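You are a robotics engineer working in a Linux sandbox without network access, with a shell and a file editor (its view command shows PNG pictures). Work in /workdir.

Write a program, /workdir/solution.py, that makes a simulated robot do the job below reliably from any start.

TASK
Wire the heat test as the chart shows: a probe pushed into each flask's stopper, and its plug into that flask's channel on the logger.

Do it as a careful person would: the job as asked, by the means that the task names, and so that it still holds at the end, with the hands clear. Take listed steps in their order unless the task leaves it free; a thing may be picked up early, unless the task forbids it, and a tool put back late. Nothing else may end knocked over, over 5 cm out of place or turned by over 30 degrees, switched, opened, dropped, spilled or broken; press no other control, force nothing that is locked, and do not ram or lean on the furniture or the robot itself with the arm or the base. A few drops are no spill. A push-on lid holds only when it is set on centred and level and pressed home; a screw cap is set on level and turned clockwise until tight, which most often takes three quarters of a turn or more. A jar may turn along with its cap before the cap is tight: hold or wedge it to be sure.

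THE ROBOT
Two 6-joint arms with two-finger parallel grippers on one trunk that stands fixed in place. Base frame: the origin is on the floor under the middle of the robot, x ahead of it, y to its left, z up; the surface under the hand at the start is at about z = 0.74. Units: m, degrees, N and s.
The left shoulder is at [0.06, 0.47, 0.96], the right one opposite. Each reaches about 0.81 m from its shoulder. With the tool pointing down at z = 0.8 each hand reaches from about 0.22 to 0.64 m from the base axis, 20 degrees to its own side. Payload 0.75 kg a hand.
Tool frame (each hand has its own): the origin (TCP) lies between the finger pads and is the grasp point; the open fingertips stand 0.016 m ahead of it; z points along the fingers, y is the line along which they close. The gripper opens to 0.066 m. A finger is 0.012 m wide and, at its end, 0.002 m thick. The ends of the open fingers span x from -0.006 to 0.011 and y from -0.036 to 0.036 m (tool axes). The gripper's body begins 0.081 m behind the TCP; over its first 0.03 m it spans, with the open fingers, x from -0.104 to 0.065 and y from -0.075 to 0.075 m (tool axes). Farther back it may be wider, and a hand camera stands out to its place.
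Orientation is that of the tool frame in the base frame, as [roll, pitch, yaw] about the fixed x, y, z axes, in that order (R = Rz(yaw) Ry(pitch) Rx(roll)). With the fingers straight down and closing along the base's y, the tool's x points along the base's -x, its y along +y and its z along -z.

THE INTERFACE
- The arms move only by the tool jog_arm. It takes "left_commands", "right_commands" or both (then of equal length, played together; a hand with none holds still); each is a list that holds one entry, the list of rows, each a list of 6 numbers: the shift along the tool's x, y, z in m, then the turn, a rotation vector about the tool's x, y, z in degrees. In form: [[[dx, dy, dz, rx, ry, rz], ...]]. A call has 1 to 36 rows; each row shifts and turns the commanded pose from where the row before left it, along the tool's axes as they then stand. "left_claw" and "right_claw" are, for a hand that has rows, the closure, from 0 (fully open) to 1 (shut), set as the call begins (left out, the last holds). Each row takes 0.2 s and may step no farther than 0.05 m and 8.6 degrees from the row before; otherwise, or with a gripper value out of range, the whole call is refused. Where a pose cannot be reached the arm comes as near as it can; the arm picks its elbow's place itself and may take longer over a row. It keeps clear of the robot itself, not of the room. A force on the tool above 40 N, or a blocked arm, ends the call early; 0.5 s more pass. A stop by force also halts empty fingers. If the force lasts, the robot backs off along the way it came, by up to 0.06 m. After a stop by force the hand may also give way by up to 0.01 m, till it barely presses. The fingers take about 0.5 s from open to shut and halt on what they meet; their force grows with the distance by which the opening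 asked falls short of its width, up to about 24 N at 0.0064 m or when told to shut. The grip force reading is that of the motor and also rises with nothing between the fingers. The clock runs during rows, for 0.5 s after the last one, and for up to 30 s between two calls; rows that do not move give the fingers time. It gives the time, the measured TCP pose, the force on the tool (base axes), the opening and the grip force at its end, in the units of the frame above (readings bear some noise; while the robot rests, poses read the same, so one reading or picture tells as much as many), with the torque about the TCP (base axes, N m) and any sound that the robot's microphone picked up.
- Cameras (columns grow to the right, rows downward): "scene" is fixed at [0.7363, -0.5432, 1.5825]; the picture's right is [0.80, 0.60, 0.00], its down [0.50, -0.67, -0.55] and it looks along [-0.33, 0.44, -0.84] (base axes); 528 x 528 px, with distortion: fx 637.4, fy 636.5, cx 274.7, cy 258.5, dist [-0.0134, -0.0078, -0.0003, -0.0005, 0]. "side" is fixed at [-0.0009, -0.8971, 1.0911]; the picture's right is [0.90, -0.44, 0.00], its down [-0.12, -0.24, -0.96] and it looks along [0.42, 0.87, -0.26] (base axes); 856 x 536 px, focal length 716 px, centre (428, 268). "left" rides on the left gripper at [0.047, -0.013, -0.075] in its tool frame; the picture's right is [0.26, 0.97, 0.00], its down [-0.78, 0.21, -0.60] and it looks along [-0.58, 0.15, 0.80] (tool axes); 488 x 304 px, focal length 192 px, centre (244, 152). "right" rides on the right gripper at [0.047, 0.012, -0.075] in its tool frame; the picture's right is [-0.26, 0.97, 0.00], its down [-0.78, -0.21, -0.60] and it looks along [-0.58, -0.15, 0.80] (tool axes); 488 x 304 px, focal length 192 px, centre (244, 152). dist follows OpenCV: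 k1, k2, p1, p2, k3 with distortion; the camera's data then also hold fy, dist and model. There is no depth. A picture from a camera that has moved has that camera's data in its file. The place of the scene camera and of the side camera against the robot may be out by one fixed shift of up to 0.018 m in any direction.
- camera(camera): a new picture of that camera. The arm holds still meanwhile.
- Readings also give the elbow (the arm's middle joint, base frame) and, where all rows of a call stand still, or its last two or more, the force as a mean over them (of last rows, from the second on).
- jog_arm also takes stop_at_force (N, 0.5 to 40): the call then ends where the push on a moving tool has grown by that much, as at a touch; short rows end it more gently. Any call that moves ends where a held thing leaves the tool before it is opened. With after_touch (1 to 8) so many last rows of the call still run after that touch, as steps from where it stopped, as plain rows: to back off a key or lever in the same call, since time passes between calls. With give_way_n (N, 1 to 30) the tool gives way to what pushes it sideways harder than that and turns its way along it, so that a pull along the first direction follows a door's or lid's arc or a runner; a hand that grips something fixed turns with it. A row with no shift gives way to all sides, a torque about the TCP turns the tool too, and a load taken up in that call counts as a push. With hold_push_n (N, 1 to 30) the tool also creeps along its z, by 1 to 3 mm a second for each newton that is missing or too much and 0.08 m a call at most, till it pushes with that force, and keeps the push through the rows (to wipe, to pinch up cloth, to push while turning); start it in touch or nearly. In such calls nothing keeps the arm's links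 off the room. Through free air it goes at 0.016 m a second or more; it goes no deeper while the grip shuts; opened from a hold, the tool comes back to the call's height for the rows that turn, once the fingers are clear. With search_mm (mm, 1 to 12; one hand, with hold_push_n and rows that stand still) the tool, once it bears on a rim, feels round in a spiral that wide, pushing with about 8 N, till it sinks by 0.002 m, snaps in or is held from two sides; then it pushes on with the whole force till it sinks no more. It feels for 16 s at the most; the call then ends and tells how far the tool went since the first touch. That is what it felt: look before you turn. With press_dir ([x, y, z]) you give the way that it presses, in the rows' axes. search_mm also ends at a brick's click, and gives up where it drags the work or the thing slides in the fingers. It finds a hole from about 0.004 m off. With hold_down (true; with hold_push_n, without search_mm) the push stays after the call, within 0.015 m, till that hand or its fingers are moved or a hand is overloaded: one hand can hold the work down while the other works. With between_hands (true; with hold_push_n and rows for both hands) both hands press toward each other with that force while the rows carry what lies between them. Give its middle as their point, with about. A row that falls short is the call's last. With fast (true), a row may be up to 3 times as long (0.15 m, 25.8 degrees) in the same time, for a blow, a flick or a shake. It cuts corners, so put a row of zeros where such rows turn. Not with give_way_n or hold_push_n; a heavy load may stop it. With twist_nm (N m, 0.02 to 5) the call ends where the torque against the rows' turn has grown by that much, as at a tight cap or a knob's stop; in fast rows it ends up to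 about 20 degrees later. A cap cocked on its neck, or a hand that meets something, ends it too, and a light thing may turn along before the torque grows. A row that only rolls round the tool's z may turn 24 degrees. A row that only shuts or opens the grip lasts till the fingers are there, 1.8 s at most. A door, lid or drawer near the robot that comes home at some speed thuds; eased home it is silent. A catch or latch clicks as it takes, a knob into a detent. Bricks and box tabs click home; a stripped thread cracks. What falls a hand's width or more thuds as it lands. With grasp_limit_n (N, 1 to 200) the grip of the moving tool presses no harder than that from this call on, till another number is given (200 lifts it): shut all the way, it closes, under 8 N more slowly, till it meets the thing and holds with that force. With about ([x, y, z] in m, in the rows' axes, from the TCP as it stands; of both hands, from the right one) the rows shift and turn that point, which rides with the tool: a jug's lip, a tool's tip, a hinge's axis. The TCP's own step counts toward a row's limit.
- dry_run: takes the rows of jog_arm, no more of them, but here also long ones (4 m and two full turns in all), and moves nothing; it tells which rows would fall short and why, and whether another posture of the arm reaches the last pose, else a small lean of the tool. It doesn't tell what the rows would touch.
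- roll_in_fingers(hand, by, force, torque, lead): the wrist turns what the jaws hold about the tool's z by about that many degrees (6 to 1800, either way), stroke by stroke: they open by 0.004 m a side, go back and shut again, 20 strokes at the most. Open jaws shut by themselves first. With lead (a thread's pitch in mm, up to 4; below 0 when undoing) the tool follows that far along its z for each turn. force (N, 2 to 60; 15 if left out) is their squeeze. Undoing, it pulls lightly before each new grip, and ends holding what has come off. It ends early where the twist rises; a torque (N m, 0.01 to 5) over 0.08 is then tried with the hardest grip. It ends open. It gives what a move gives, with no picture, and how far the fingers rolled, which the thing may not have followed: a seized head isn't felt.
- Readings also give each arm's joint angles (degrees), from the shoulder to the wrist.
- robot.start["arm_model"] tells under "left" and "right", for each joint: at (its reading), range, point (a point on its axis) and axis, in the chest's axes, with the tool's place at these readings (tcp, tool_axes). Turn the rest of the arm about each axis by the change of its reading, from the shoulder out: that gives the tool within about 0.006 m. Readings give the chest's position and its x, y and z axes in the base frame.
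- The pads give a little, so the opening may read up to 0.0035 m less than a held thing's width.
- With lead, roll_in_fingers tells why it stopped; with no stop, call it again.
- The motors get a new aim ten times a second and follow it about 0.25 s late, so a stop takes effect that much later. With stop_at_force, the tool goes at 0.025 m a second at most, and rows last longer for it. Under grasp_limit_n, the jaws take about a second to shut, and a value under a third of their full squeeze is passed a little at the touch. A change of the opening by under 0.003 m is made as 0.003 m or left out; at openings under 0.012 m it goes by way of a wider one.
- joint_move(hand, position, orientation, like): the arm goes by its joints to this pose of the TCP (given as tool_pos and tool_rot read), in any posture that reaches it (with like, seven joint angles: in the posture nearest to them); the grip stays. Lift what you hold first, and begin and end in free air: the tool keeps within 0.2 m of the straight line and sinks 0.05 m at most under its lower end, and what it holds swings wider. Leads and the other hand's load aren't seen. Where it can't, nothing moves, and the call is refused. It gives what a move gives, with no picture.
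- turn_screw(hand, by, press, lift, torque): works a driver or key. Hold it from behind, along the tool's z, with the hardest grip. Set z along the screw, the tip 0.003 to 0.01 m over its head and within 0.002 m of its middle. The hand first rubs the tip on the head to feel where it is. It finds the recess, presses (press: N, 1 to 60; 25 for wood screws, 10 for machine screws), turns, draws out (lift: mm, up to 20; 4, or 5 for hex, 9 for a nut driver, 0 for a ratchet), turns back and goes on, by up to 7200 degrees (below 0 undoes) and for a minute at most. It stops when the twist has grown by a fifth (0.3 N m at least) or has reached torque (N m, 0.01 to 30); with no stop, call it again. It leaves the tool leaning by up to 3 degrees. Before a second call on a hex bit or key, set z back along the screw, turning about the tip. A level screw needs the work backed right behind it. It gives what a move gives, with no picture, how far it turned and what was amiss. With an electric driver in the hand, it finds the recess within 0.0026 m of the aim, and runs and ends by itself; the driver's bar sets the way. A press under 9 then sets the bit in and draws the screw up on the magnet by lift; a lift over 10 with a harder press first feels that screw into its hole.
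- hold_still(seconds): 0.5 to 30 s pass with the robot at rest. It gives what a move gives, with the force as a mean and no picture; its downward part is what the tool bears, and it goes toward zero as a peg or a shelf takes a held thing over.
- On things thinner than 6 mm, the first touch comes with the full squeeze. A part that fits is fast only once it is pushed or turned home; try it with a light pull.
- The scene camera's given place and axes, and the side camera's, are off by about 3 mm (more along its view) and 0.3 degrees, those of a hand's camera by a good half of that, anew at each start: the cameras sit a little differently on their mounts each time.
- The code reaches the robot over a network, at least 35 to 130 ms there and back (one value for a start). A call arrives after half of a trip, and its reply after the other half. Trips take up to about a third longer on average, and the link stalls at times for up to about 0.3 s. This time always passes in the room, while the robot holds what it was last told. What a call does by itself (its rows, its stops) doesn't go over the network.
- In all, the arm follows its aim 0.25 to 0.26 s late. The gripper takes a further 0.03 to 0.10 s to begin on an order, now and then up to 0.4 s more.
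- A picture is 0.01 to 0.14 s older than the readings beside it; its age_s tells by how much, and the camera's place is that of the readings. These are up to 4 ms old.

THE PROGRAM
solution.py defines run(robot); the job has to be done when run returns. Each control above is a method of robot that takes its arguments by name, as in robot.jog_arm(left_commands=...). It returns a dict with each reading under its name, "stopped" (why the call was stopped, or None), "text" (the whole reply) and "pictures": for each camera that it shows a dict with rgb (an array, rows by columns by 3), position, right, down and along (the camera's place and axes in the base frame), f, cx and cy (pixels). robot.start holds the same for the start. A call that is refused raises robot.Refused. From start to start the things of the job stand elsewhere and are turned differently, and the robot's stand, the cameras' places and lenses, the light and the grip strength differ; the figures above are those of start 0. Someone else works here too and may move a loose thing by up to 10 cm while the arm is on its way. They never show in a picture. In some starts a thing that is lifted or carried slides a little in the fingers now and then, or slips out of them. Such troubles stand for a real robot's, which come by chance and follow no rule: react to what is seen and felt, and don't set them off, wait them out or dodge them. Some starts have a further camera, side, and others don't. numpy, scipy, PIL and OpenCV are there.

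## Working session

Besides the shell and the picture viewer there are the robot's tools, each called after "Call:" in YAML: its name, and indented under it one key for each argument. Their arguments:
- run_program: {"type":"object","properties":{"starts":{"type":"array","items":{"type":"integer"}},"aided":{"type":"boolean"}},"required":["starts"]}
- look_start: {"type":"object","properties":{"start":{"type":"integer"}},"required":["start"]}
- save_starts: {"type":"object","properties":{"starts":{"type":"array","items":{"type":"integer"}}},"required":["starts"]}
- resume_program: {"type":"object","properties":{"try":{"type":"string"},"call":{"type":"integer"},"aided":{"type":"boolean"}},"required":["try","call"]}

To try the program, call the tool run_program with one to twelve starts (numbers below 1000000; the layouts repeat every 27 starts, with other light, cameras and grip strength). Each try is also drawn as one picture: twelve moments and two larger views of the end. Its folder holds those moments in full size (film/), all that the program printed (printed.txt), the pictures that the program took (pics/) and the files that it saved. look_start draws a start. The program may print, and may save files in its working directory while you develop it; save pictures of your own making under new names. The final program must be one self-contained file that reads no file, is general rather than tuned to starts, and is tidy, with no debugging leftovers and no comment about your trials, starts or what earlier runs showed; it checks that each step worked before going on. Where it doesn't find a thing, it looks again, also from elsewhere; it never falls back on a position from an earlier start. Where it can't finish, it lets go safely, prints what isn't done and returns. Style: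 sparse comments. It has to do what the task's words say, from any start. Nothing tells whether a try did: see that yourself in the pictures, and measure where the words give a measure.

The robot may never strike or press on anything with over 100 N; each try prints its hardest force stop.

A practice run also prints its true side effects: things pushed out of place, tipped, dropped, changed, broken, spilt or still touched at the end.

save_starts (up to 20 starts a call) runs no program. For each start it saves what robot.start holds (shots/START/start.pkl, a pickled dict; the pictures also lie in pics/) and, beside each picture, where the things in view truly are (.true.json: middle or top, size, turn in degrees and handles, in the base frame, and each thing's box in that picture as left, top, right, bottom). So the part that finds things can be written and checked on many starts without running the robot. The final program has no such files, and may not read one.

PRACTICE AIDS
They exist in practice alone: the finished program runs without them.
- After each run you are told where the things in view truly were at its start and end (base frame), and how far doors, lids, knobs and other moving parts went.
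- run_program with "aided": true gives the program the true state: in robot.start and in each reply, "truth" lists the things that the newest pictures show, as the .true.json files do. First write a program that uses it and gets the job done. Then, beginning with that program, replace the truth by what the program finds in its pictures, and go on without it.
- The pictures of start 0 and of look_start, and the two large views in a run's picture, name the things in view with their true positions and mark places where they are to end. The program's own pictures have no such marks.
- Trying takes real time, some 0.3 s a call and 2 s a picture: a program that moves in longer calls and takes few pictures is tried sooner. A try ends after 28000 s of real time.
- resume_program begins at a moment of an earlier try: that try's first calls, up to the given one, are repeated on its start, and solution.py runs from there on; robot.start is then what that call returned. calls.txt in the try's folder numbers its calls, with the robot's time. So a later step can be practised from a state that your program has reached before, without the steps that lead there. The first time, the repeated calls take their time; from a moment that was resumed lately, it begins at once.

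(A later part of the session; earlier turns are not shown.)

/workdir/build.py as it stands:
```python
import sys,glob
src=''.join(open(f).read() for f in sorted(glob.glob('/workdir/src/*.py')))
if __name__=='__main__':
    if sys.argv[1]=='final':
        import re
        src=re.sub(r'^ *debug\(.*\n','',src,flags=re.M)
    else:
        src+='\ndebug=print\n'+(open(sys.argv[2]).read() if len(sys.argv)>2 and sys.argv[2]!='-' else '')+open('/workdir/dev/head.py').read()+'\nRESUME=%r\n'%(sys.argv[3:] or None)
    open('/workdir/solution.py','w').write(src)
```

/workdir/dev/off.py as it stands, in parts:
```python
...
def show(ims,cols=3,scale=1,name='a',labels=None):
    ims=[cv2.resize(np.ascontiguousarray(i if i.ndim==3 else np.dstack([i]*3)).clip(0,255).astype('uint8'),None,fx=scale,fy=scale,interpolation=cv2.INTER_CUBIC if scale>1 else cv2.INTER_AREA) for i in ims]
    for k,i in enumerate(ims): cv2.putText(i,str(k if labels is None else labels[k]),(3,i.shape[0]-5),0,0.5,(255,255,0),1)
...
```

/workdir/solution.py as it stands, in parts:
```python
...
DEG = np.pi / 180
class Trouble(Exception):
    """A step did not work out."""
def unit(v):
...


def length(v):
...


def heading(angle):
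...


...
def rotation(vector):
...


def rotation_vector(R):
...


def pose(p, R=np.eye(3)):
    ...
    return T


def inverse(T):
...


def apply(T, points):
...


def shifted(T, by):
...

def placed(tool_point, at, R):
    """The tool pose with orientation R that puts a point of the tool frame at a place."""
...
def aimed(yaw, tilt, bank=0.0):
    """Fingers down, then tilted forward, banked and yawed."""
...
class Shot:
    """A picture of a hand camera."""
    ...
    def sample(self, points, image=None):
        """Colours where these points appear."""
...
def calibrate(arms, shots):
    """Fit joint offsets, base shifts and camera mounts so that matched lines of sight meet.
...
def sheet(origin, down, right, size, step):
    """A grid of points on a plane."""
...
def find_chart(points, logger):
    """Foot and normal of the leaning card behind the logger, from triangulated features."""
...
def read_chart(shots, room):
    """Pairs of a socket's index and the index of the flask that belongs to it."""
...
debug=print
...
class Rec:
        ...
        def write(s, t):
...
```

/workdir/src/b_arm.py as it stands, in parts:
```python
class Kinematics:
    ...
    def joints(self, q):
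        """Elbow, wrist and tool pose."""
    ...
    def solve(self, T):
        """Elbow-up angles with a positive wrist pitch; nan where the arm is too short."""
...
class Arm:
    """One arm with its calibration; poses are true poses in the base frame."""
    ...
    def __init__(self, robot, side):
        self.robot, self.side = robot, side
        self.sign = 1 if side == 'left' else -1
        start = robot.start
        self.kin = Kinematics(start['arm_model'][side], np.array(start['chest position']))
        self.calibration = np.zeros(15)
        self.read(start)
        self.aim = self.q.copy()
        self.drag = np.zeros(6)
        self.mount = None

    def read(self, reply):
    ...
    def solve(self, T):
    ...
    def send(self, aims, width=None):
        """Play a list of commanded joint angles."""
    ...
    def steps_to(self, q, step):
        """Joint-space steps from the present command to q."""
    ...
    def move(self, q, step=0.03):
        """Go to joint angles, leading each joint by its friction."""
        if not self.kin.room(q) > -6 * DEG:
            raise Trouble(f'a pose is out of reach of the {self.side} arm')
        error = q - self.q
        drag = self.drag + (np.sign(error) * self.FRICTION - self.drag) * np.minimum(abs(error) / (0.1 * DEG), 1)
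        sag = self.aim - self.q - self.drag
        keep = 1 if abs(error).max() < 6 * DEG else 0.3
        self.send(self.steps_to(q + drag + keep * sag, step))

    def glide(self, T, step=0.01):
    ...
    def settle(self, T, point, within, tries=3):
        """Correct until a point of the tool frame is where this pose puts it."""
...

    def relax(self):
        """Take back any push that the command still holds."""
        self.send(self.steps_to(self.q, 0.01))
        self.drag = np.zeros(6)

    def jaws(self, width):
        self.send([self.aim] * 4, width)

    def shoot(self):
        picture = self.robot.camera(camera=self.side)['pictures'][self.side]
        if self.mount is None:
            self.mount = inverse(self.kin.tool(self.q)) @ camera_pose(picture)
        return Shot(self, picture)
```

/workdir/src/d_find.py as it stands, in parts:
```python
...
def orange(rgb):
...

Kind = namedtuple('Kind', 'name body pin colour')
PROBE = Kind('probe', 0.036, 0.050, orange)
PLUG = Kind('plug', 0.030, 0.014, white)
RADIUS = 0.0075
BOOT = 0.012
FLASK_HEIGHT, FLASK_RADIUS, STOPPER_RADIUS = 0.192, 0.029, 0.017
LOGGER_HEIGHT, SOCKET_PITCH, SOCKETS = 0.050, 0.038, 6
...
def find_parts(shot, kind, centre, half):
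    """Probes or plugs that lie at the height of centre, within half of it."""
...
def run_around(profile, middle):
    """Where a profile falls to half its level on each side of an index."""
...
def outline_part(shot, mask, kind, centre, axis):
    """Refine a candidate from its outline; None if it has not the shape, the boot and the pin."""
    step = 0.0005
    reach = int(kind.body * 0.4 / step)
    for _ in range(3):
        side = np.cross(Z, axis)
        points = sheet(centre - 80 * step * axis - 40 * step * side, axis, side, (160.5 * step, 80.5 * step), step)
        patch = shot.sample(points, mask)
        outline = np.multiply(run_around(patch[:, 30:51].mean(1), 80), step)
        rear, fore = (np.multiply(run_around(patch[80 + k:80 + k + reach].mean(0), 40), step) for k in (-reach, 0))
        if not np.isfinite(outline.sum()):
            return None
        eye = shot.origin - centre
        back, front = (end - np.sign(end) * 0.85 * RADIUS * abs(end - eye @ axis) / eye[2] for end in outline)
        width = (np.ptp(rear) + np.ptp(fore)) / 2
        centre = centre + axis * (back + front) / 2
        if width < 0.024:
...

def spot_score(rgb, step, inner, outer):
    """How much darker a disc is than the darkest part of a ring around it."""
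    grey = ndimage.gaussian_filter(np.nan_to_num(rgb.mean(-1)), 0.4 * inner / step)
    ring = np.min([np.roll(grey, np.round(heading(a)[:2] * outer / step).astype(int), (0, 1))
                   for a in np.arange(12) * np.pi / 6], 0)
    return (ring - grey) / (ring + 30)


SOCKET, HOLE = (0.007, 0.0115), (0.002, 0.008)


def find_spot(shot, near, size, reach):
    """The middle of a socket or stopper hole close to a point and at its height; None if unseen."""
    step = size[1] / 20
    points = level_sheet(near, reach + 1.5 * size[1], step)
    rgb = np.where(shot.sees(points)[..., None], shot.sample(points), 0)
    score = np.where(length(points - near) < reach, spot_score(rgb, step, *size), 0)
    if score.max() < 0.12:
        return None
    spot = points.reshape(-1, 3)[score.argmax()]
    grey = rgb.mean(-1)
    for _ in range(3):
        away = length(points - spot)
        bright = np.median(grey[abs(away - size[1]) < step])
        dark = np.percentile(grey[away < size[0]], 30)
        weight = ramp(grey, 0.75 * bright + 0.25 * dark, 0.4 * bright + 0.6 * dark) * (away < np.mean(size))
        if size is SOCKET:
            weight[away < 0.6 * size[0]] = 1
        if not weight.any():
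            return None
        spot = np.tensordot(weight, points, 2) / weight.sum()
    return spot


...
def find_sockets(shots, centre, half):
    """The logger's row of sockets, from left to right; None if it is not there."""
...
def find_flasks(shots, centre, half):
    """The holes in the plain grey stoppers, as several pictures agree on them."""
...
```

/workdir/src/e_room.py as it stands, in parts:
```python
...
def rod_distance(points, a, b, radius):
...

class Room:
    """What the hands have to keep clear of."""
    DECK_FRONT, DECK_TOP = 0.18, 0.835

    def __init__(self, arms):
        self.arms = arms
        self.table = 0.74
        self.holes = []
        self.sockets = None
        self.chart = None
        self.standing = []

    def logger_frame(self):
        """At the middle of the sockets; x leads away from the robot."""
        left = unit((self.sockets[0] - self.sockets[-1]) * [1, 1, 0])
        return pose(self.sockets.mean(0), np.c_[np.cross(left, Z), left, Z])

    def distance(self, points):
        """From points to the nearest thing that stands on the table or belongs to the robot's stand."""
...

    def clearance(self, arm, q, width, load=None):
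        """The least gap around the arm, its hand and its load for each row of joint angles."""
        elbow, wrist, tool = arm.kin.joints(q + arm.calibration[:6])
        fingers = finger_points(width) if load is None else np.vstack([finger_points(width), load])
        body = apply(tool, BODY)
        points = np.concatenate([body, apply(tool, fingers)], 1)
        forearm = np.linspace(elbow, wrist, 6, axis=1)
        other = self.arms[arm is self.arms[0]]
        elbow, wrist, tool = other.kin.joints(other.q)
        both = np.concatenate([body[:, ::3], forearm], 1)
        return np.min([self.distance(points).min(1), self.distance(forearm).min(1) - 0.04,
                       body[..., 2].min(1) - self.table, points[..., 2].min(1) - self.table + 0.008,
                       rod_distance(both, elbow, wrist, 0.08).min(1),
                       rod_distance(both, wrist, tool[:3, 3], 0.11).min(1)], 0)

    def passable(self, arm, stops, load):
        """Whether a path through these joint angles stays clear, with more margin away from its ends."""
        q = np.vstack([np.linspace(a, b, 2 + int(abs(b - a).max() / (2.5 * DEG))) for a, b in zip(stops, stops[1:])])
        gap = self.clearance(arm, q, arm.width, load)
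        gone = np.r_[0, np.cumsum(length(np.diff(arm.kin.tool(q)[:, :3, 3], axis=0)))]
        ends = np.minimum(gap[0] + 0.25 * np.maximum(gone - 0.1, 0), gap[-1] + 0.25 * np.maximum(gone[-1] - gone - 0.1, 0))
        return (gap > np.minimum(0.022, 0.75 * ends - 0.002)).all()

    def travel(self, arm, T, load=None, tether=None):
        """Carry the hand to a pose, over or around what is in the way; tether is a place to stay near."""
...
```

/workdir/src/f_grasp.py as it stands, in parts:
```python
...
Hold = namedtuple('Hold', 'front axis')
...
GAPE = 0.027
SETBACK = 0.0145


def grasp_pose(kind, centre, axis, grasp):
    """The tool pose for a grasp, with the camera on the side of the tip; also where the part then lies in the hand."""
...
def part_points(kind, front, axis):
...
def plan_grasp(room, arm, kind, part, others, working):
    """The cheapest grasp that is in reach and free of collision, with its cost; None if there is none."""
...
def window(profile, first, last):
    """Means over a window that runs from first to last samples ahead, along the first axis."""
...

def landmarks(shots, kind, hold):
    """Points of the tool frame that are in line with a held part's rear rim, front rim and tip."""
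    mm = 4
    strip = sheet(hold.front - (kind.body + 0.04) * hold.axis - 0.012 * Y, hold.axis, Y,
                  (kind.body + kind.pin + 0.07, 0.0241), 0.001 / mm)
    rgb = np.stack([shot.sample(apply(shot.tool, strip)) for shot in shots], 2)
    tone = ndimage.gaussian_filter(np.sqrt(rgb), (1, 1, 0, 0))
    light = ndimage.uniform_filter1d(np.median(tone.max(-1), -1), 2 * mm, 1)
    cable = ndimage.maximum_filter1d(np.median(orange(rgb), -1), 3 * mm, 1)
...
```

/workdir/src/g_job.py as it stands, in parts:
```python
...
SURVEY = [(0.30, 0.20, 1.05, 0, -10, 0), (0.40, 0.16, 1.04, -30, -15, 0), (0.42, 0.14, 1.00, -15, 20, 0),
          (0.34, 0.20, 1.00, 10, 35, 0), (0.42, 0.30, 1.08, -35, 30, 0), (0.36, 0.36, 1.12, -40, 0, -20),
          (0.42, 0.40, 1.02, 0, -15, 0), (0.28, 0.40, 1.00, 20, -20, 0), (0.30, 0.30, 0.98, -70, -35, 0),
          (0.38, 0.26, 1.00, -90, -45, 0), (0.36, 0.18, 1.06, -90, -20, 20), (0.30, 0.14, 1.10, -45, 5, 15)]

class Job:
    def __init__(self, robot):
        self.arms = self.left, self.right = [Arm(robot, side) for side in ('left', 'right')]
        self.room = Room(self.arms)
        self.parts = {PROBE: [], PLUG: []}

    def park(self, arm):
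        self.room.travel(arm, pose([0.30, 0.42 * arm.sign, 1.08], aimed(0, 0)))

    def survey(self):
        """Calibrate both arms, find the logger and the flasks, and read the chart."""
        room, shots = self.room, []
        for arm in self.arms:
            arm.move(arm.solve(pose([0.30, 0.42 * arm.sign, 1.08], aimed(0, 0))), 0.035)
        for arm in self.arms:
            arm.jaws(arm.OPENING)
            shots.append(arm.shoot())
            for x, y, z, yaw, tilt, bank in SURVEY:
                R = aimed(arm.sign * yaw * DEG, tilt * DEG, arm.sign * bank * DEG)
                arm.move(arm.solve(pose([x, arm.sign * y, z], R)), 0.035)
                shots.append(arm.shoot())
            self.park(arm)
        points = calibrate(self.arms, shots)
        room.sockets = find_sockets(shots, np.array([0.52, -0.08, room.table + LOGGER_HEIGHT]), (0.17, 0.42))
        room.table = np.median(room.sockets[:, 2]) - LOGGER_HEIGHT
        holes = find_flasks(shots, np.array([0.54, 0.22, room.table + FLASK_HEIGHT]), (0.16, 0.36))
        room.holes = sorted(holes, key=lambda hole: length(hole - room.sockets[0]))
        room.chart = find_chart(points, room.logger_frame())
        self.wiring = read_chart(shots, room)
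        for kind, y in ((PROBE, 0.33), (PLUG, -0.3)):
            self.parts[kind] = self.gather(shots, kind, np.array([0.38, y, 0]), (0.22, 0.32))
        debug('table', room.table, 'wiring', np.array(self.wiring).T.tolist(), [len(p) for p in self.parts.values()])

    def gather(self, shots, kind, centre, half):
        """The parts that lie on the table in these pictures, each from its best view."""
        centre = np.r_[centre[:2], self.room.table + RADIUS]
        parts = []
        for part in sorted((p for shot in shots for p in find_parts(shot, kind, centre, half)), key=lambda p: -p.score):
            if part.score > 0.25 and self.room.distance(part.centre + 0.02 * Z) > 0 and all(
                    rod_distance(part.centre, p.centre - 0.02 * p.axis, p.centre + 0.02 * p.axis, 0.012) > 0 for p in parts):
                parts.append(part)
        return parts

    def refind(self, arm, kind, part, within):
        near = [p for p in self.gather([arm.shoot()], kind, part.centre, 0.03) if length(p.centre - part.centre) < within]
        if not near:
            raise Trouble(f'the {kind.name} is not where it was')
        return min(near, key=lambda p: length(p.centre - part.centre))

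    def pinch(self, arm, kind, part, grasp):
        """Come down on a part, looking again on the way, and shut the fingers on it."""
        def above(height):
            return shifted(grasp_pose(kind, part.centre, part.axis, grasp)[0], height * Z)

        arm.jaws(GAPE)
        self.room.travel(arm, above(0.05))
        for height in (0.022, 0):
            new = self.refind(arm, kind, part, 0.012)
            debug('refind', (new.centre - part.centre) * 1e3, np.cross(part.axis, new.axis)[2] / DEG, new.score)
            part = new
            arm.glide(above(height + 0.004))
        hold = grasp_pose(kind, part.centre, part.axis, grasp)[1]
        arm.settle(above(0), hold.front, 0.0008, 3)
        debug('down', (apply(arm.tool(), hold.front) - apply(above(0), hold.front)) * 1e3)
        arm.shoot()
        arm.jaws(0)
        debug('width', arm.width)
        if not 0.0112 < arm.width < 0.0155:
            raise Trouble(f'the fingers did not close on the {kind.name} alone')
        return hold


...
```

View /workdir/v/a.png

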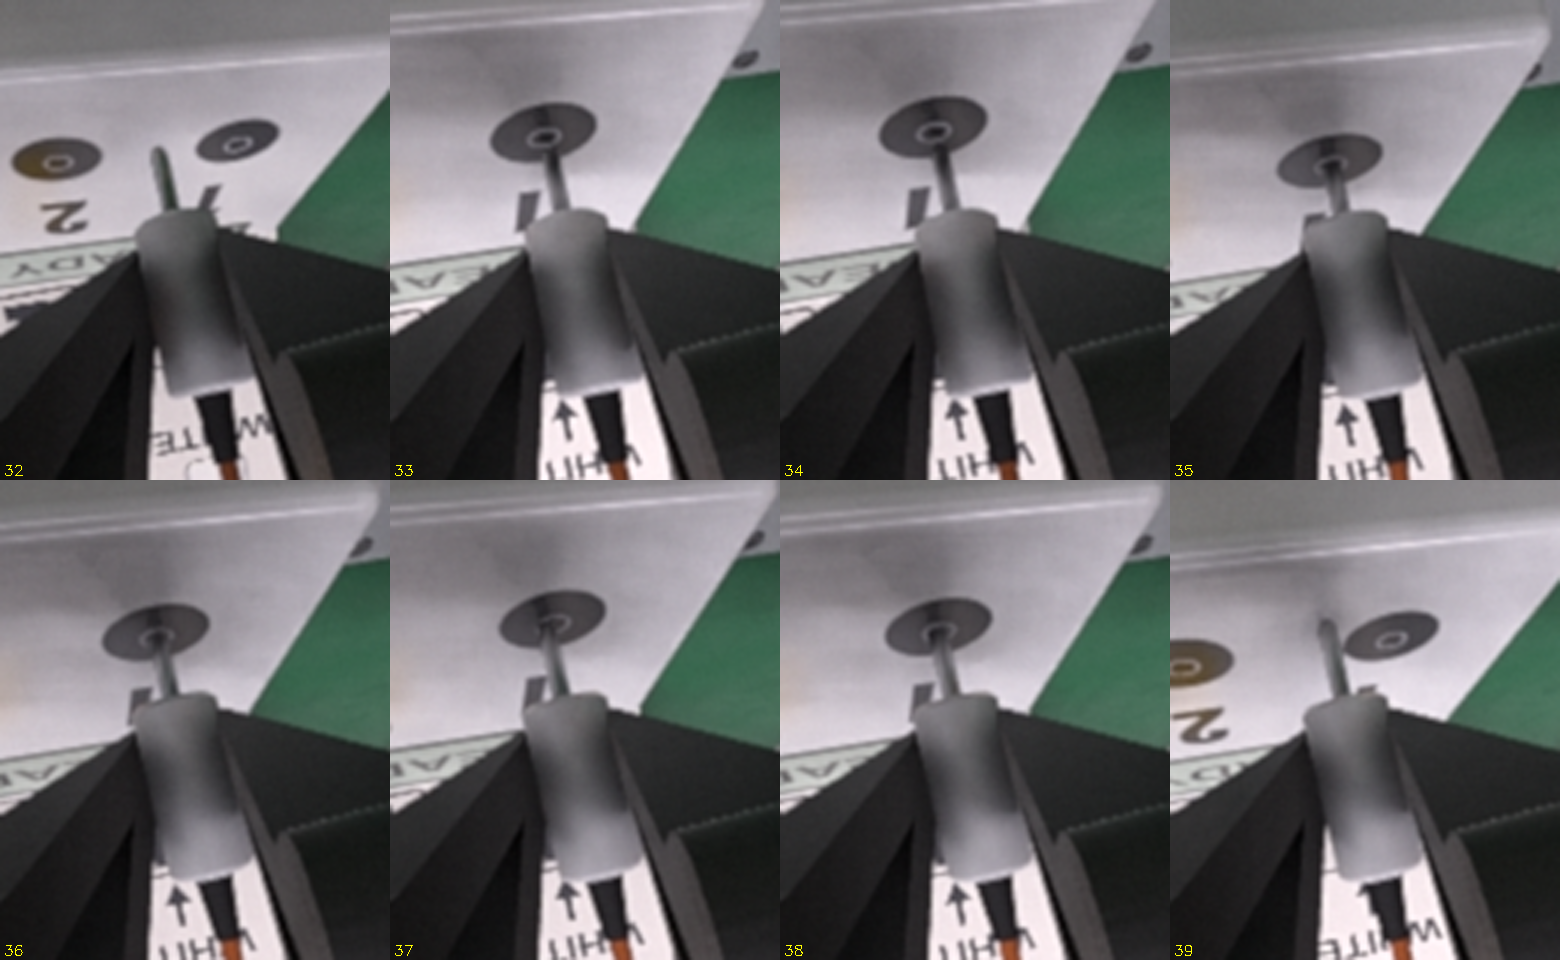

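```bash
cd /workdir && python3 - <<'E'
s=open('src/b_arm.py').read()
old=s[s.index('    def relax('):s.index('    def jaws(')]
new='''    def sag(self):
        """How far the command leads the joints, friction aside."""
        return self.aim - self.q - self.drag

    def relax(self, sag):
        """Take back any push that the command has built up since it had this sag."""
        self.send(self.steps_to(self.q + sag, 0.012))
        self.drag = np.zeros(6)

'''
s=s.replace(old,new).replace("""        sag = self.aim - self.q - self.drag
        keep""","        keep").replace("keep * sag, step","keep * self.sag(), step")
s=s.replace("""        self.mount = None
""","""        self.mount = self.lens = None
""").replace("""        return Shot(self, picture)
""","""        shot = Shot(self, picture)
        self.lens = self.lens or shot
        return shot
""")
open('src/b_arm.py','w').write(s)

s=open('src/d_find.py').read()
s=s.replace("""Kind = namedtuple('Kind', 'name body pin colour')
PROBE = Kind('probe', 0.036, 0.050, orange)
PLUG = Kind('plug', 0.030, 0.014, white)
""","""# An opening is a dark spot of the first radius, with plain ground at the second.
SOCKET, HOLE = (0.007, 0.0115), (0.002, 0.008)
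Kind = namedtuple('Kind', 'name body pin colour opening')
PROBE = Kind('probe', 0.036, 0.050, orange, HOLE)
PLUG = Kind('plug', 0.030, 0.014, white, SOCKET)
""").replace("""SOCKET, HOLE = (0.007, 0.0115), (0.002, 0.008)


def find_spot""","def find_spot")
s=s.replace('''def spot_score(rgb, step, inner, outer):
    """How much darker a disc is than the darkest part of a ring around it."""''','''def spot_score(rgb, step, inner, outer, spare=0):
    """How much darker a disc is than the darkest part of a ring around it, some spare twelfths aside."""''')
s=s.replace("""    ring = np.min([np.roll(grey, np.round(heading(a)[:2] * outer / step).astype(int), (0, 1))
                   for a in np.arange(12) * np.pi / 6], 0)
""","""    ring = np.sort([np.roll(grey, np.round(heading(a)[:2] * outer / step).astype(int), (0, 1))
                    for a in np.arange(12) * np.pi / 6], 0)[spare]
""")
s=s.replace("def find_spot(shot, near, size, reach):","def find_spot(shot, near, size, reach, spare=0):").replace("spot_score(rgb, step, *size), 0)","spot_score(rgb, step, *size, spare), 0)")
s=s.replace("outline = np.multiply(run_around(patch[:, 30:51].mean(1), 80), step)","outline = np.multiply(run_around(ndimage.grey_closing(patch[:, 30:51].mean(1), 13), 80), step)")
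open('src/d_find.py','w').write(s)

s=open('src/e_room.py').read()
s=s.replace("""        self.standing = []
""","""        self.standing = []
        self.views = {}
""")
s+='''
    def park(self, arm):
        self.travel(arm, parked(arm))

    def viewpoint(self, arm, points, used):
        """The hand pose, away from the used ones, that shows most of these points on the table; and which it shows."""
        if arm not in self.views:
            x, y, z, yaw, tilt = (v.ravel() for v in np.meshgrid(
                np.arange(0.26, 0.62, 0.07), np.arange(-0.05, 0.56, 0.075), (0.22, 0.28, 0.34),
                np.radians([-90, -45, 0, 45, 90]), np.radians([-35, -15, 10])))
            T = pose(np.c_[x, arm.sign * y, self.table + z], aimed(yaw, tilt))
            T = T[arm.kin.room(arm.solve(T)) > 10 * DEG]
            self.views[arm] = T[self.clearance(arm, arm.solve(T), arm.OPENING, alone=True) > 0.05]
        T = self.views[arm]
        cameras = T @ arm.eye()
        sights = cameras[:, None, :3, 3] - points
        shows = (length(sights) < 0.43) & (unit(sights)[..., 2] > 0.7)
        for corner in 0.036 * heading(np.arange(4) * np.pi / 2):
            local = apply(inverse(cameras), points + corner)
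            shows &= arm.lens.free(arm.lens.centre + arm.lens.f * local[..., :2] / np.maximum(local[..., 2:], 1e-3))
        view, point = np.nonzero(shows)
        lines = points[point, None] + np.linspace(0.1, 0.8, 8)[:, None] * sights[view, point, None]
        shows[view, point] = (self.distance(lines) > 0.004).all(1)
        worth = (shows * (1 + 0.1 / length(sights))).sum(1) - 0.2 * abs(arm.solve(T) - arm.q).max(1)
        for earlier in used:
            worth[length(cameras[:, :3, 3] - earlier) < 0.07] = -np.inf
        return T[worth.argmax()], shows[worth.argmax()]
'''
s=s.replace("def clearance(self, arm, q, width, load=None):","def clearance(self, arm, q, width, load=None, alone=False):")
old=s[s.index("        other = self.arms[arm is self.arms[0]]"):s.index("    def passable(")]
new='''        gaps = [self.distance(points).min(1), self.distance(forearm).min(1) - 0.04,
                body[..., 2].min(1) - self.table, points[..., 2].min(1) - self.table + 0.008]
        if not alone:
            other = self.other(arm)
            elbow, wrist, tool = other.kin.joints(other.q)
            both = np.concatenate([body[:, ::3], forearm], 1)
            gaps += [rod_distance(both, elbow, wrist, 0.08).min(1), rod_distance(both, wrist, tool[:3, 3], 0.11).min(1)]
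        return np.min(gaps, 0)

'''
s=s.replace(old,new).replace('''    def logger_frame(self):''','''    def other(self, arm):
        return self.arms[arm is self.arms[0]]

    def logger_frame(self):''').replace('''class Room:''','''def parked(arm):
    return pose([0.30, 0.42 * arm.sign, 1.08], aimed(0, 0))


class Room:''')
open('src/e_room.py','w').write(s)

s=open('src/f_grasp.py').read()
s=s[:s.index("def landmarks(")]+'''def part_strip(shots, kind, hold):
    """Points of the tool frame along and across a part, and how each picture shows them."""
    strip = sheet(hold.front - (kind.body + 0.04) * hold.axis - 0.012 * Y, hold.axis, Y,
                  (kind.body + kind.pin + 0.07, 0.0241), 0.001 / MM)
    rgb = np.stack([shot.sample(apply(shot.tool, strip)) for shot in shots], 2)
    tone = ndimage.gaussian_filter(np.sqrt(rgb), (1, 1, 0, 0))
    return strip, rgb, tone, np.median(length(window(tone, 1, MM) - window(tone, -MM, -1)), -1)


def rear_rim(kind, rgb, tone, step):
    """Row and lane of a strip at which the black boot meets the body."""
    light = ndimage.uniform_filter1d(np.median(tone.max(-1), -1), 2 * MM, 1)
    cable = ndimage.maximum_filter1d(np.median(orange(rgb), -1), 3 * MM, 1)
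    rim = np.minimum(window(light, MM, 5 * MM), window(light, 1, MM)) - np.maximum(
        window(light, -MM, -1), window(light, -9 * MM, -MM))
    rim = rim * (0.3 + window(cable, -17 * MM, -14 * MM))
    rim = ndimage.uniform_filter1d(rim, 5 * MM, 1)[22 * MM:58 * MM, 8 * MM:16 * MM]
    if rim.max() < 1:
        raise Trouble(f'the {kind.name} is not seen between the fingers')
    row, lane = np.add(np.unravel_index(rim.argmax(), rim.shape), (22 * MM, 8 * MM))
    return row - MM + step[row - MM:row + MM, lane - MM:lane + MM + 1].mean(1).argmax(), lane


def rear_shift(shot, kind, hold):
    """How far a part's rear end lies behind where the hold puts it."""
    return 0.04 - rear_rim(kind, *part_strip([shot], kind, hold)[1:])[0] / MM / 1000


def landmarks(shots, kind, hold):
    """Points of the tool frame in line with a held part's rear rim, front rim and tip; and whether the tip was clear."""
    strip, rgb, tone, step = part_strip(shots, kind, hold)
    row, lane = rear_rim(kind, rgb, tone, step)
    first = row + round((kind.body * 1000 - 2) * MM)
    shoulders = step[first:first + 9 * MM][:, lane + np.r_[-4 * MM:-3 * MM + 1, 3 * MM:4 * MM + 1]]
    front = first + shoulders.mean(1).argmax()
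    shaft, ahead = window(tone, -4 * MM, -MM), window(tone, 2, 2 * MM)
    sides = [np.roll(shaft, k * 3 * MM, 1) for k in (-1, 1)]
    end = np.min([length(shaft - other) for other in sides + [ahead]], 0) + length(window(tone, -MM, -1) - window(tone, 1, MM))
    end = np.median(end - np.mean([length(side - ahead) for side in sides], 0), -1)
    end = ndimage.gaussian_filter(end, (0.5, 2)) * np.exp(-(np.linspace(-12, 12, end.shape[1]) / 5) ** 2)
    first = front + round(kind.pin * 600 * MM)
    end = end[first:first + round(kind.pin * 700 * MM)]
    tip = tuple(np.add(np.unravel_index(end.argmax(), end.shape), (first, 0)))
    debug('marks', np.round(np.array([(row, lane), (front, lane), tip]) / MM - [kind.body * 1000 + 40, 12], 2).tolist(), round(end.max(), 1))
    return np.array([strip[row, lane], strip[front, lane], strip[tip]]), end.max() > 1.5


def measure_hold(shots, kind, hold):
    """Where the held part lies in the hand, starting from where it was thought to be."""
    eye = shots[0].arm.eye()[:3, 3]
    marks, tip_seen = landmarks(shots, kind, hold)
    ways = np.array([hold.axis, Y, np.cross(Y, hold.axis)])

    def moved(x):
        axis = rotation(x[3] * Y) @ unit(hold.axis + x[4] * Y)
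        return Hold(hold.front + x[:3] @ ways + SETBACK * (axis - hold.axis), axis)

    def misses(x):
        front, axis = moved(x)
        up = np.cross(Y, axis)
        points = np.array([front - (kind.body + 0.0003) * axis + 0.0072 * up, front + 0.0061 * up,
                           front + (kind.pin - 0.0003) * axis])
        off = np.cross(unit(points - eye), unit(marks - eye))
        off /= [[0.02, 0.003, 0.02], [0.02, 0.005, 0.02], [0.002, 0.002, 0.002] if tip_seen else [1, 1, 1]]
        return np.r_[off.ravel(), x / [0.004, 0.001, 0.0012, 4 * DEG, 2 * DEG]]

    fit = least_squares(misses, np.zeros(5), x_scale=[0.001] * 3 + [0.02] * 2)
    debug('hold', (fit.x[:3] * 1e3).round(1), (fit.x[3:] / DEG).round(1), round(fit.cost, 1))
    return moved(fit.x)
'''
s=s.replace("SETBACK = 0.0145\n","SETBACK = 0.0145\nMM = 4  # samples in a millimetre of a strip\n")
open('src/f_grasp.py','w').write(s)
E
cat > src/g_fit.py <<'E'


def upright(yaw, hold):
    """The hand's orientation that points a held part straight down."""
    R = aimed(yaw, np.arctan2(hold.axis[0], hold.axis[2]))
    return rotation(np.cross(R @ hold.axis, -Z)) @ R


class Fitting:
    """Puts the part that an arm holds into the opening at a spot."""

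    def __init__(self, room, arm, kind, hold, spot):
        self.room, self.arm, self.kind, self.spot = room, arm, kind, spot
        self.sag = arm.sag()
        yaws = np.radians(np.arange(-60, 61, 5))
        R = np.array([upright(yaw, hold) for yaw in yaws])
        high, low = (arm.solve(placed(hold.front, spot + up * Z, R)) for up in (kind.pin + 0.02, 0.008))
        slack = np.minimum(arm.kin.room(high), arm.kin.room(low)) / DEG
        ok = np.flatnonzero(slack > 2)
        if not len(ok):
            raise Trouble(f'the opening for a {kind.name} is out of reach')
        gap = room.clearance(arm, low[ok], GAPE, alone=True)
        self.yaw = yaws[ok[(np.minimum(slack[ok], 25) - 0.15 * abs(yaws[ok] / DEG) + 3000 * np.minimum(gap, 0.008)).argmax()]]
        self.ahead, self.aside = heading(self.yaw), heading(self.yaw + arm.sign * np.pi / 2)
        self.take(hold)
        debug('yaw', round(self.yaw / DEG), 'slack', slack[yaws == self.yaw].round(), 'gap', gap[yaws[ok] == self.yaw])

    def take(self, hold):
        self.hold, self.tip, self.R = hold, hold.front + self.kind.pin * hold.axis, upright(self.yaw, hold)

    def where(self):
        return apply(self.arm.tool(), self.tip)

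    def at(self, place):
        return placed(self.tip, place, self.R)

    def line_up(self, tether):
        """Hold the tip before plain ground beside the opening and measure both."""
        shots = []
        sight = self.R @ unit(self.tip - self.arm.eye()[:3, 3])
        for side, back in ((1, 0.05), (-0.9, 0.04), (1, 0.03)):
            T = self.at(self.spot + side * (self.kind.opening[0] * 1.7 + 0.006) * self.aside - back * sight)
            if not shots:
                self.room.travel(self.arm, T, part_points(self.kind, *self.hold), tether)
            self.arm.glide(T)
            shots.append(self.arm.shoot())
        self.take(measure_hold(shots, self.kind, self.hold))
        seen = [(shot, find_spot(shot, self.spot, self.kind.opening, 0.009, 3)) for shot in shots]
        debug('spots', [None if s is None else ((s - self.spot) * 1e3).round(1).tolist()[:2] for _, s in seen])
        seen = [(shot.origin, unit(spot - shot.origin)) for shot, spot in seen if spot is not None]
        if len(seen) < 2:
            raise Trouble(f'the opening for a {self.kind.name} is not where it was')
        return np.median([origin + ray * (ray @ (self.spot - origin)) for origin, ray in seen], 0)

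    def sink(self, over, by):
        """One step down; returns how much of it the tip did not follow."""
        height = self.where()[2]
        self.arm.glide(self.at(np.r_[over[:2], height - by]), 0.004)
        return self.where()[2] - height + by

    def tap(self, place, floor):
        """Let the tip down on a place; True if it goes on to the floor instead of bearing."""
        self.arm.glide(self.at(place + 0.008 * Z))
        self.arm.settle(self.at(place + 0.005 * Z), self.tip, 0.0015, 2)
        self.sag, pressed = self.arm.sag(), 0
        path = []
        while pressed < 0.0055 and self.where()[2] > floor:
            pressed = max(0, pressed + self.sink(place, 0.0018))
            path.append((np.array([self.ahead, self.aside, Z]) @ (self.where() - place) * 1e3).round(1).tolist())
        debug('tap', str(path).replace(', ', ' '), self.arm.force)
        return self.where()[2] <= floor

    def lift_off(self):
        self.arm.relax(self.sag)
        self.arm.glide(self.at(self.where() + 0.005 * Z))

    def find_mouth(self, spot):
        """Touch down beside the opening, and see from there where the tip has to go; None if the part has shifted."""
        if self.tap(spot + 0.0052 * self.aside, spot[2] - 0.008):
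            self.lift_off()
            return None
        level, shot = self.where()[2], self.arm.shoot()
        self.lift_off()
        sight = unit(spot - shot.origin)
        mouth = find_spot(shot, spot + sight * (level - spot[2]) / sight[2], self.kind.opening, 0.005, 3)
        shift = rear_shift(shot, self.kind, self.hold)
        debug('mouth', None if mouth is None else (np.array([self.ahead, self.aside, Z]) @ (mouth - spot) * 1e3).round(1), 'shift', round(shift * 1e3, 1))
        return mouth if abs(shift) < 0.0012 else None

    def enter(self, tether):
        """Get the tip into the opening; returns the level of the surface."""
        for _ in range(3):
            mouth = self.find_mouth(self.line_up(tether))
            if mouth is None:
                continue
            for ahead, aside in ((0, 0), (0, 0), (1, 0), (-1, 0), (0, 1), (0, -1), (2, 0), (-2, 0)):
                if self.tap(mouth + 0.0013 * (ahead * self.ahead + aside * self.aside), mouth[2] - 0.002):
                    debug('entered at', (np.array([self.ahead, self.aside, Z]) @ (self.where() - mouth) * 1e3).round(1))
                    return mouth[2]
                self.lift_off()
        raise Trouble(f'a {self.kind.name} did not find its opening')

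    def push_home(self, level):
        """Push straight down until the part goes no further; returns how far short of home the hand is."""
        axis, pressed = self.where(), 0
        while pressed < 0.05 and self.arm.force[2] < (20 if self.where()[2] < level - self.kind.pin + 0.002 else 31):
            pressed = max(0, pressed + self.sink(axis, 0.004))
            debug('  push', (np.array([self.ahead, self.aside, Z]) @ (self.where() - np.r_[axis[:2], level]) * 1e3).round(1), self.arm.force, (rotation_vector(self.arm.tool()[:3, :3] @ self.R.T) / DEG).round(1), self.arm.robot.last['text'].split('\n')[-1][:5])
        return self.where()[2] - level + self.kind.pin

    def let_go(self):
        """Open the fingers and draw them back from around the standing part."""
        self.arm.relax(self.sag)
        self.arm.jaws(GAPE)
        self.arm.glide(shifted(self.arm.tool(), 0.004 * Z - 0.03 * self.ahead))
        self.arm.glide(shifted(self.arm.tool(), 0.01 * Z - 0.04 * self.ahead), 0.02)
E
cat > src/h_loose.py <<'E'


class Loose:
    """The parts of one kind that still lie on the table, each under a number that stays with it."""

    def __init__(self, room, kind, arm):
        self.room, self.kind, self.arm = room, kind, arm
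        self.parts = {}

    def find(self, shot, centre, half):
        parts = find_parts(shot, self.kind, np.r_[centre[:2], self.room.table + RADIUS], half)
        return [part for part in parts if part.score > 0.25 and self.room.distance(part.centre + 0.02 * Z) > 0]

    def look(self, arm, points, used, found):
        """Take one more picture of some of these points; returns those that it could not show."""
        T, shown = self.room.viewpoint(arm, points, used)
        if not shown.any():
            return points[:0]
        if arm.width < arm.OPENING - 0.005:
            arm.jaws(arm.OPENING)
        self.room.travel(arm, T)
        shot = arm.shoot()
        used.append(shot.origin)
        found[:] = distinct(found + self.find(shot, shot.origin, 0.28))
        return points[~shown]

    def match(self, found):
        """Give the found parts their numbers, so that as few as possible have moved."""
        if not found:
            return {}
        numbers = list(self.parts)
        cost = [[np.sqrt(length(old.centre - new.centre) + 0.02 * length(old.axis - new.axis) + 0.002) - 0.01 * new.score
                 for new in found] for old in self.parts.values()]
        return {numbers[i]: found[j] for i, j in zip(*linear_sum_assignment(cost))}

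    def scan(self, wanted):
        """Bring the places up to date, searching ever wider until the wanted parts are seen; returns the numbers seen."""
        found, used = [], []
        points = np.array([part.centre for part in self.parts.values()])
        while len(points) and len(found) < len(self.parts):
            points = self.look(self.arm, points, used, found)
        for reach, looks in ((0.0, 2), (0.12, 4), (0.35, 8), (1.0, 12)):
            missing = [number for number in self.parts if number not in self.match(found)]
            if not missing or (reach > 0.12 and not set(missing) & set(wanted)):
                break
            centres = np.array([self.parts[number].centre for number in missing])
            grid = sheet([0.2, -0.62, centres[0, 2]], X, Y, (0.56, 1.25), 0.05).reshape(-1, 3)
            points = np.vstack([centres, grid[(length(grid[:, None] - centres).min(1) < reach) & (self.room.distance(grid) > 0)]])
            for _ in range(looks):
                if len(points) and len(found) < len(self.parts):
                    points = self.look(self.arm, points, used, found)
        seen = self.match(found)
        debug('scan', self.kind.name, len(used), 'looks;', {n: ((seen[n].centre - p.centre)[:2] * 1e3).round().tolist() if n in seen else None for n, p in self.parts.items()}, len(found))
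        self.parts.update(seen)
        return set(seen)


def distinct(parts):
    """Each part once, from its best view."""
    kept = []
    for part in sorted(parts, key=lambda part: -part.score):
        if all(rod_distance(part.centre, p.centre - 0.02 * p.axis, p.centre + 0.02 * p.axis, 0.011) > 0 for p in kept):
            kept.append(part)
    return kept
E
git init -q 2>/dev/null; mv src/g_job.py src/i_job.py; python3 - <<'E'
s=open('/workdir/src/i_job.py').read()
s=s[:s.index('class Job:')]+'''class Job:
    def __init__(self, robot):
        self.arms = self.left, self.right = [Arm(robot, side) for side in ('left', 'right')]
        self.room = Room(self.arms)
        self.probes, self.plugs = Loose(self.room, PROBE, self.left), Loose(self.room, PLUG, self.right)
        self.partner = {}
        self.wiring = []

    def survey(self):
        """Calibrate both arms, find the logger, the flasks and the leads, and read the chart."""
        room, shots = self.room, []
        for arm in self.arms:
            arm.move(arm.solve(parked(arm)), 0.035)
        for arm in self.arms:
            arm.jaws(arm.OPENING)
            shots.append(arm.shoot())
            for x, y, z, yaw, tilt, bank in SURVEY:
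                R = aimed(arm.sign * yaw * DEG, tilt * DEG, arm.sign * bank * DEG)
                arm.move(arm.solve(pose([x, arm.sign * y, z], R)), 0.035)
                shots.append(arm.shoot())
            room.park(arm)
        points = calibrate(self.arms, shots)
        room.sockets = find_sockets(shots, np.array([0.52, -0.08, room.table + LOGGER_HEIGHT]), (0.17, 0.42))
        room.table = np.median(room.sockets[:, 2]) - LOGGER_HEIGHT
        holes = find_flasks(shots, np.array([0.54, 0.22, room.table + FLASK_HEIGHT]), (0.16, 0.36))
        room.holes = sorted(holes, key=lambda hole: length(hole - room.sockets[0]))
        room.chart = find_chart(points, room.logger_frame())
        self.wiring = read_chart(shots, room)
        for loose in (self.probes, self.plugs):
            centre = np.array([0.38, 0.32 * loose.arm.sign])
            parts = distinct([part for shot in shots if shot.arm is loose.arm for part in loose.find(shot, centre, (0.22, 0.32))])
            loose.parts = dict(enumerate(sorted(parts[:len(self.wiring)], key=lambda part: -part.centre[0])))
        debug('table', room.table, 'wiring', np.array(self.wiring).T.tolist(), [[p.centre[:2].round(3).tolist() for p in l.parts.values()] for l in (self.probes, self.plugs)])

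    def pinch(self, arm, loose, number, grasp):
        """Come down on a part, looking again on the way, shut the fingers on it and lift it a little."""
        kind = loose.kind

        def above(height):
            part = loose.parts[number]
            return shifted(grasp_pose(kind, part.centre, part.axis, grasp)[0], height * Z)

        def look_again():
            old = loose.parts[number]
            near = [part for part in loose.find(arm.shoot(), old.centre, 0.012) if part.axis @ old.axis > 0.95]
            if not near:
                raise Trouble(f'a {kind.name} is not where it was')
            debug('refind', ((near[0].centre - old.centre) * 1e3).round(1), round(np.cross(old.axis, near[0].axis)[2] / DEG, 1), round(near[0].score, 1))
            loose.parts[number] = near[0]

        hold = grasp_pose(kind, Z, X, grasp)[1]
        arm.jaws(GAPE)
        self.room.travel(arm, above(0.05))
        look_again()
        arm.glide(above(0.022))
        look_again()
        arm.glide(above(0.005))
        arm.settle(above(0), hold.front, 0.0015)
        debug('down', ((apply(arm.tool(), hold.front) - apply(above(0), hold.front)) * 1e3).round(1))
        arm.jaws(0)
        debug('width', arm.width)
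        if not 0.0112 < arm.width < 0.0155:
            raise Trouble(f'the fingers did not close on a {kind.name} alone')
        arm.glide(above(0.02))
        return hold

    def plan(self, loose, number, arm, working):
        others = [part for n, part in loose.parts.items() if n != number]
        return plan_grasp(self.room, arm, loose.kind, loose.parts[number], others, working)

    def tug(self, number):
        """Draw the held plug along its lead until one probe follows; returns that probe's number."""
        free = [n for n in self.probes.parts if n not in self.partner.values()]
        if len(free) == 1:
            return free[0]
        for _ in range(6):
            before = dict(self.probes.parts)
            away = unit((self.right.tool()[:3, 3] - np.mean([before[n].centre for n in free], 0)) * [0.3, 1, 0])
            self.right.glide(shifted(self.right.tool(), 0.03 * away))
            seen = self.probes.scan(free)
            gone = {n: (self.probes.parts[n].centre - before[n].centre) @ away for n in free}
            first, second = sorted(free, key=gone.get)[::-1][:2]
            if seen >= set(free) and 0.009 < gone[first] < 0.04 and gone[second] < 0.4 * gone[first]:
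                return first
        raise Trouble('no single probe followed a plug')

    def connect(self, loose, number, spot, tether=None):
        arm, kind = loose.arm, loose.kind
        grasp, cost = self.plan(loose, number, arm, True)
        debug('== grasp', kind.name, number, loose.parts[number].centre[:2], (np.array(grasp[:3]) / DEG).round(), round(cost))
        hold = self.pinch(arm, loose, number, grasp)
        if kind is PLUG and number not in self.partner:
            self.partner[number] = self.tug(number)
            debug('partner', self.partner)
        arm.glide(shifted(arm.tool(), 0.04 * Z), 0.015)
        fitting = Fitting(self.room, arm, kind, measure_hold([arm.shoot()], kind, hold), spot)
        short = fitting.push_home(fitting.enter(tether))
        debug('short', round(short * 1e3, 1), 'shift', rear_shift(arm.shoot(), kind, fitting.hold))
        fitting.let_go()
        arm.shoot()
        self.room.standing.append(spot + (kind.body + BOOT) * Z)
        del loose.parts[number]

    def wire(self):
        leads = {}
        for socket, flask in self.wiring:
            self.plugs.scan(self.plugs.parts)
            self.probes.scan(self.probes.parts)
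            plans = {n: self.plan(self.plugs, n, self.right, True) for n in self.plugs.parts}
            number = min((n for n in plans if plans[n]), key=lambda n: plans[n][1] / 200 - self.plugs.parts[n].centre[0])
            self.connect(self.plugs, number, self.room.sockets[socket])
            leads[flask] = socket, self.partner[number]
        self.room.park(self.right)
        for flask, (socket, number) in sorted(leads.items()):
            self.probes.scan([number])
            self.connect(self.probes, number, self.room.holes[flask], self.room.sockets[socket] + 0.05 * Z)
        self.room.park(self.left)


def run(robot):
    job = Job(robot)
    job.survey()
    job.wire()
'''
open('/workdir/src/i_job.py','w').write(s)
s=open('/workdir/build.py').read()
open('/workdir/build.py','w').write(s)
E
rm -rf .git; python3 build.py dev - 017_start15 56; python3 -c "import ast;ast.parse(open('solution.py').read())"
```

```text
(no output)
```

Call:
resume_program:
  try: "017_start15"
  call: 56
  aided: true

```text
start 15: the program ran to its end; ended at 686 s after 519 calls; force stops 0; side effects: heat lead probe is still touched; picture: runs/018_start15/film.png
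truly, at the start (base frame, m): probe lead middle [0.276, 0.024, 0.743]; temperature probe middle [0.266, 0.368, 0.747], turned 1.0 degrees; logger plug middle [0.28, -0.299, 0.747], turned -179.0 degrees; probe lead middle [0.319, 0.042, 0.743]; temperature probe middle [0.317, 0.374, 0.747], turned 0.0 degrees; logger plug middle [0.317, -0.269, 0.747], turned 180.0 degrees; probe lead middle [0.359, 0.038, 0.743]; temperature probe middle [0.361, 0.382, 0.747], turned -1.0 degrees; logger plug middle [0.353, -0.285, 0.747], turned 179.0 degrees; probe lead middle [0.396, 0.069, 0.743]; temperature probe middle [0.399, 0.401, 0.747], turned -1.0 degrees; logger plug middle [0.389, -0.242, 0.747], turned 179.0 degrees; probe lead middle [0.463, 0.059, 0.743]; temperature probe middle [0.466, 0.403, 0.747], turned -1.0 degrees; logger plug middle [0.453, -0.264, 0.747], turned 179.0 degrees; test flask middle [0.545, 0.152, 0.839], turned -90.0 degrees
truly, at the end (base frame, m): probe lead middle [0.399, 0.007, 0.774]; temperature probe middle [0.257, 0.309, 0.748], turned 17.0 degrees; logger plug middle [0.515, -0.217, 0.804], turned 154.0 degrees; probe lead middle [0.521, 0.002, 0.85]; temperature probe middle [0.545, 0.086, 0.931], turned 111.0 degrees; logger plug middle [0.52, -0.142, 0.81], turned 158.0 degrees; probe lead middle [0.52, 0.089, 0.89]; temperature probe middle [0.523, 0.156, 1.002], turned 5.0 degrees; logger plug middle [0.526, -0.066, 0.804], turned 164.0 degrees; probe lead middle [0.463, 0.101, 0.777]; temperature probe middle [0.404, 0.353, 0.748], turned 177.0 degrees; logger plug middle [0.528, -0.028, 0.804], turned 174.0 degrees; probe lead middle [0.487, 0.042, 0.789]; temperature probe middle [0.465, 0.334, 0.748], turned 1.0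 degrees; logger plug middle [0.523, -0.104, 0.804], turned 165.0 degrees; test flask middle [0.545, 0.152, 0.839], turned -90.0 degrees
```

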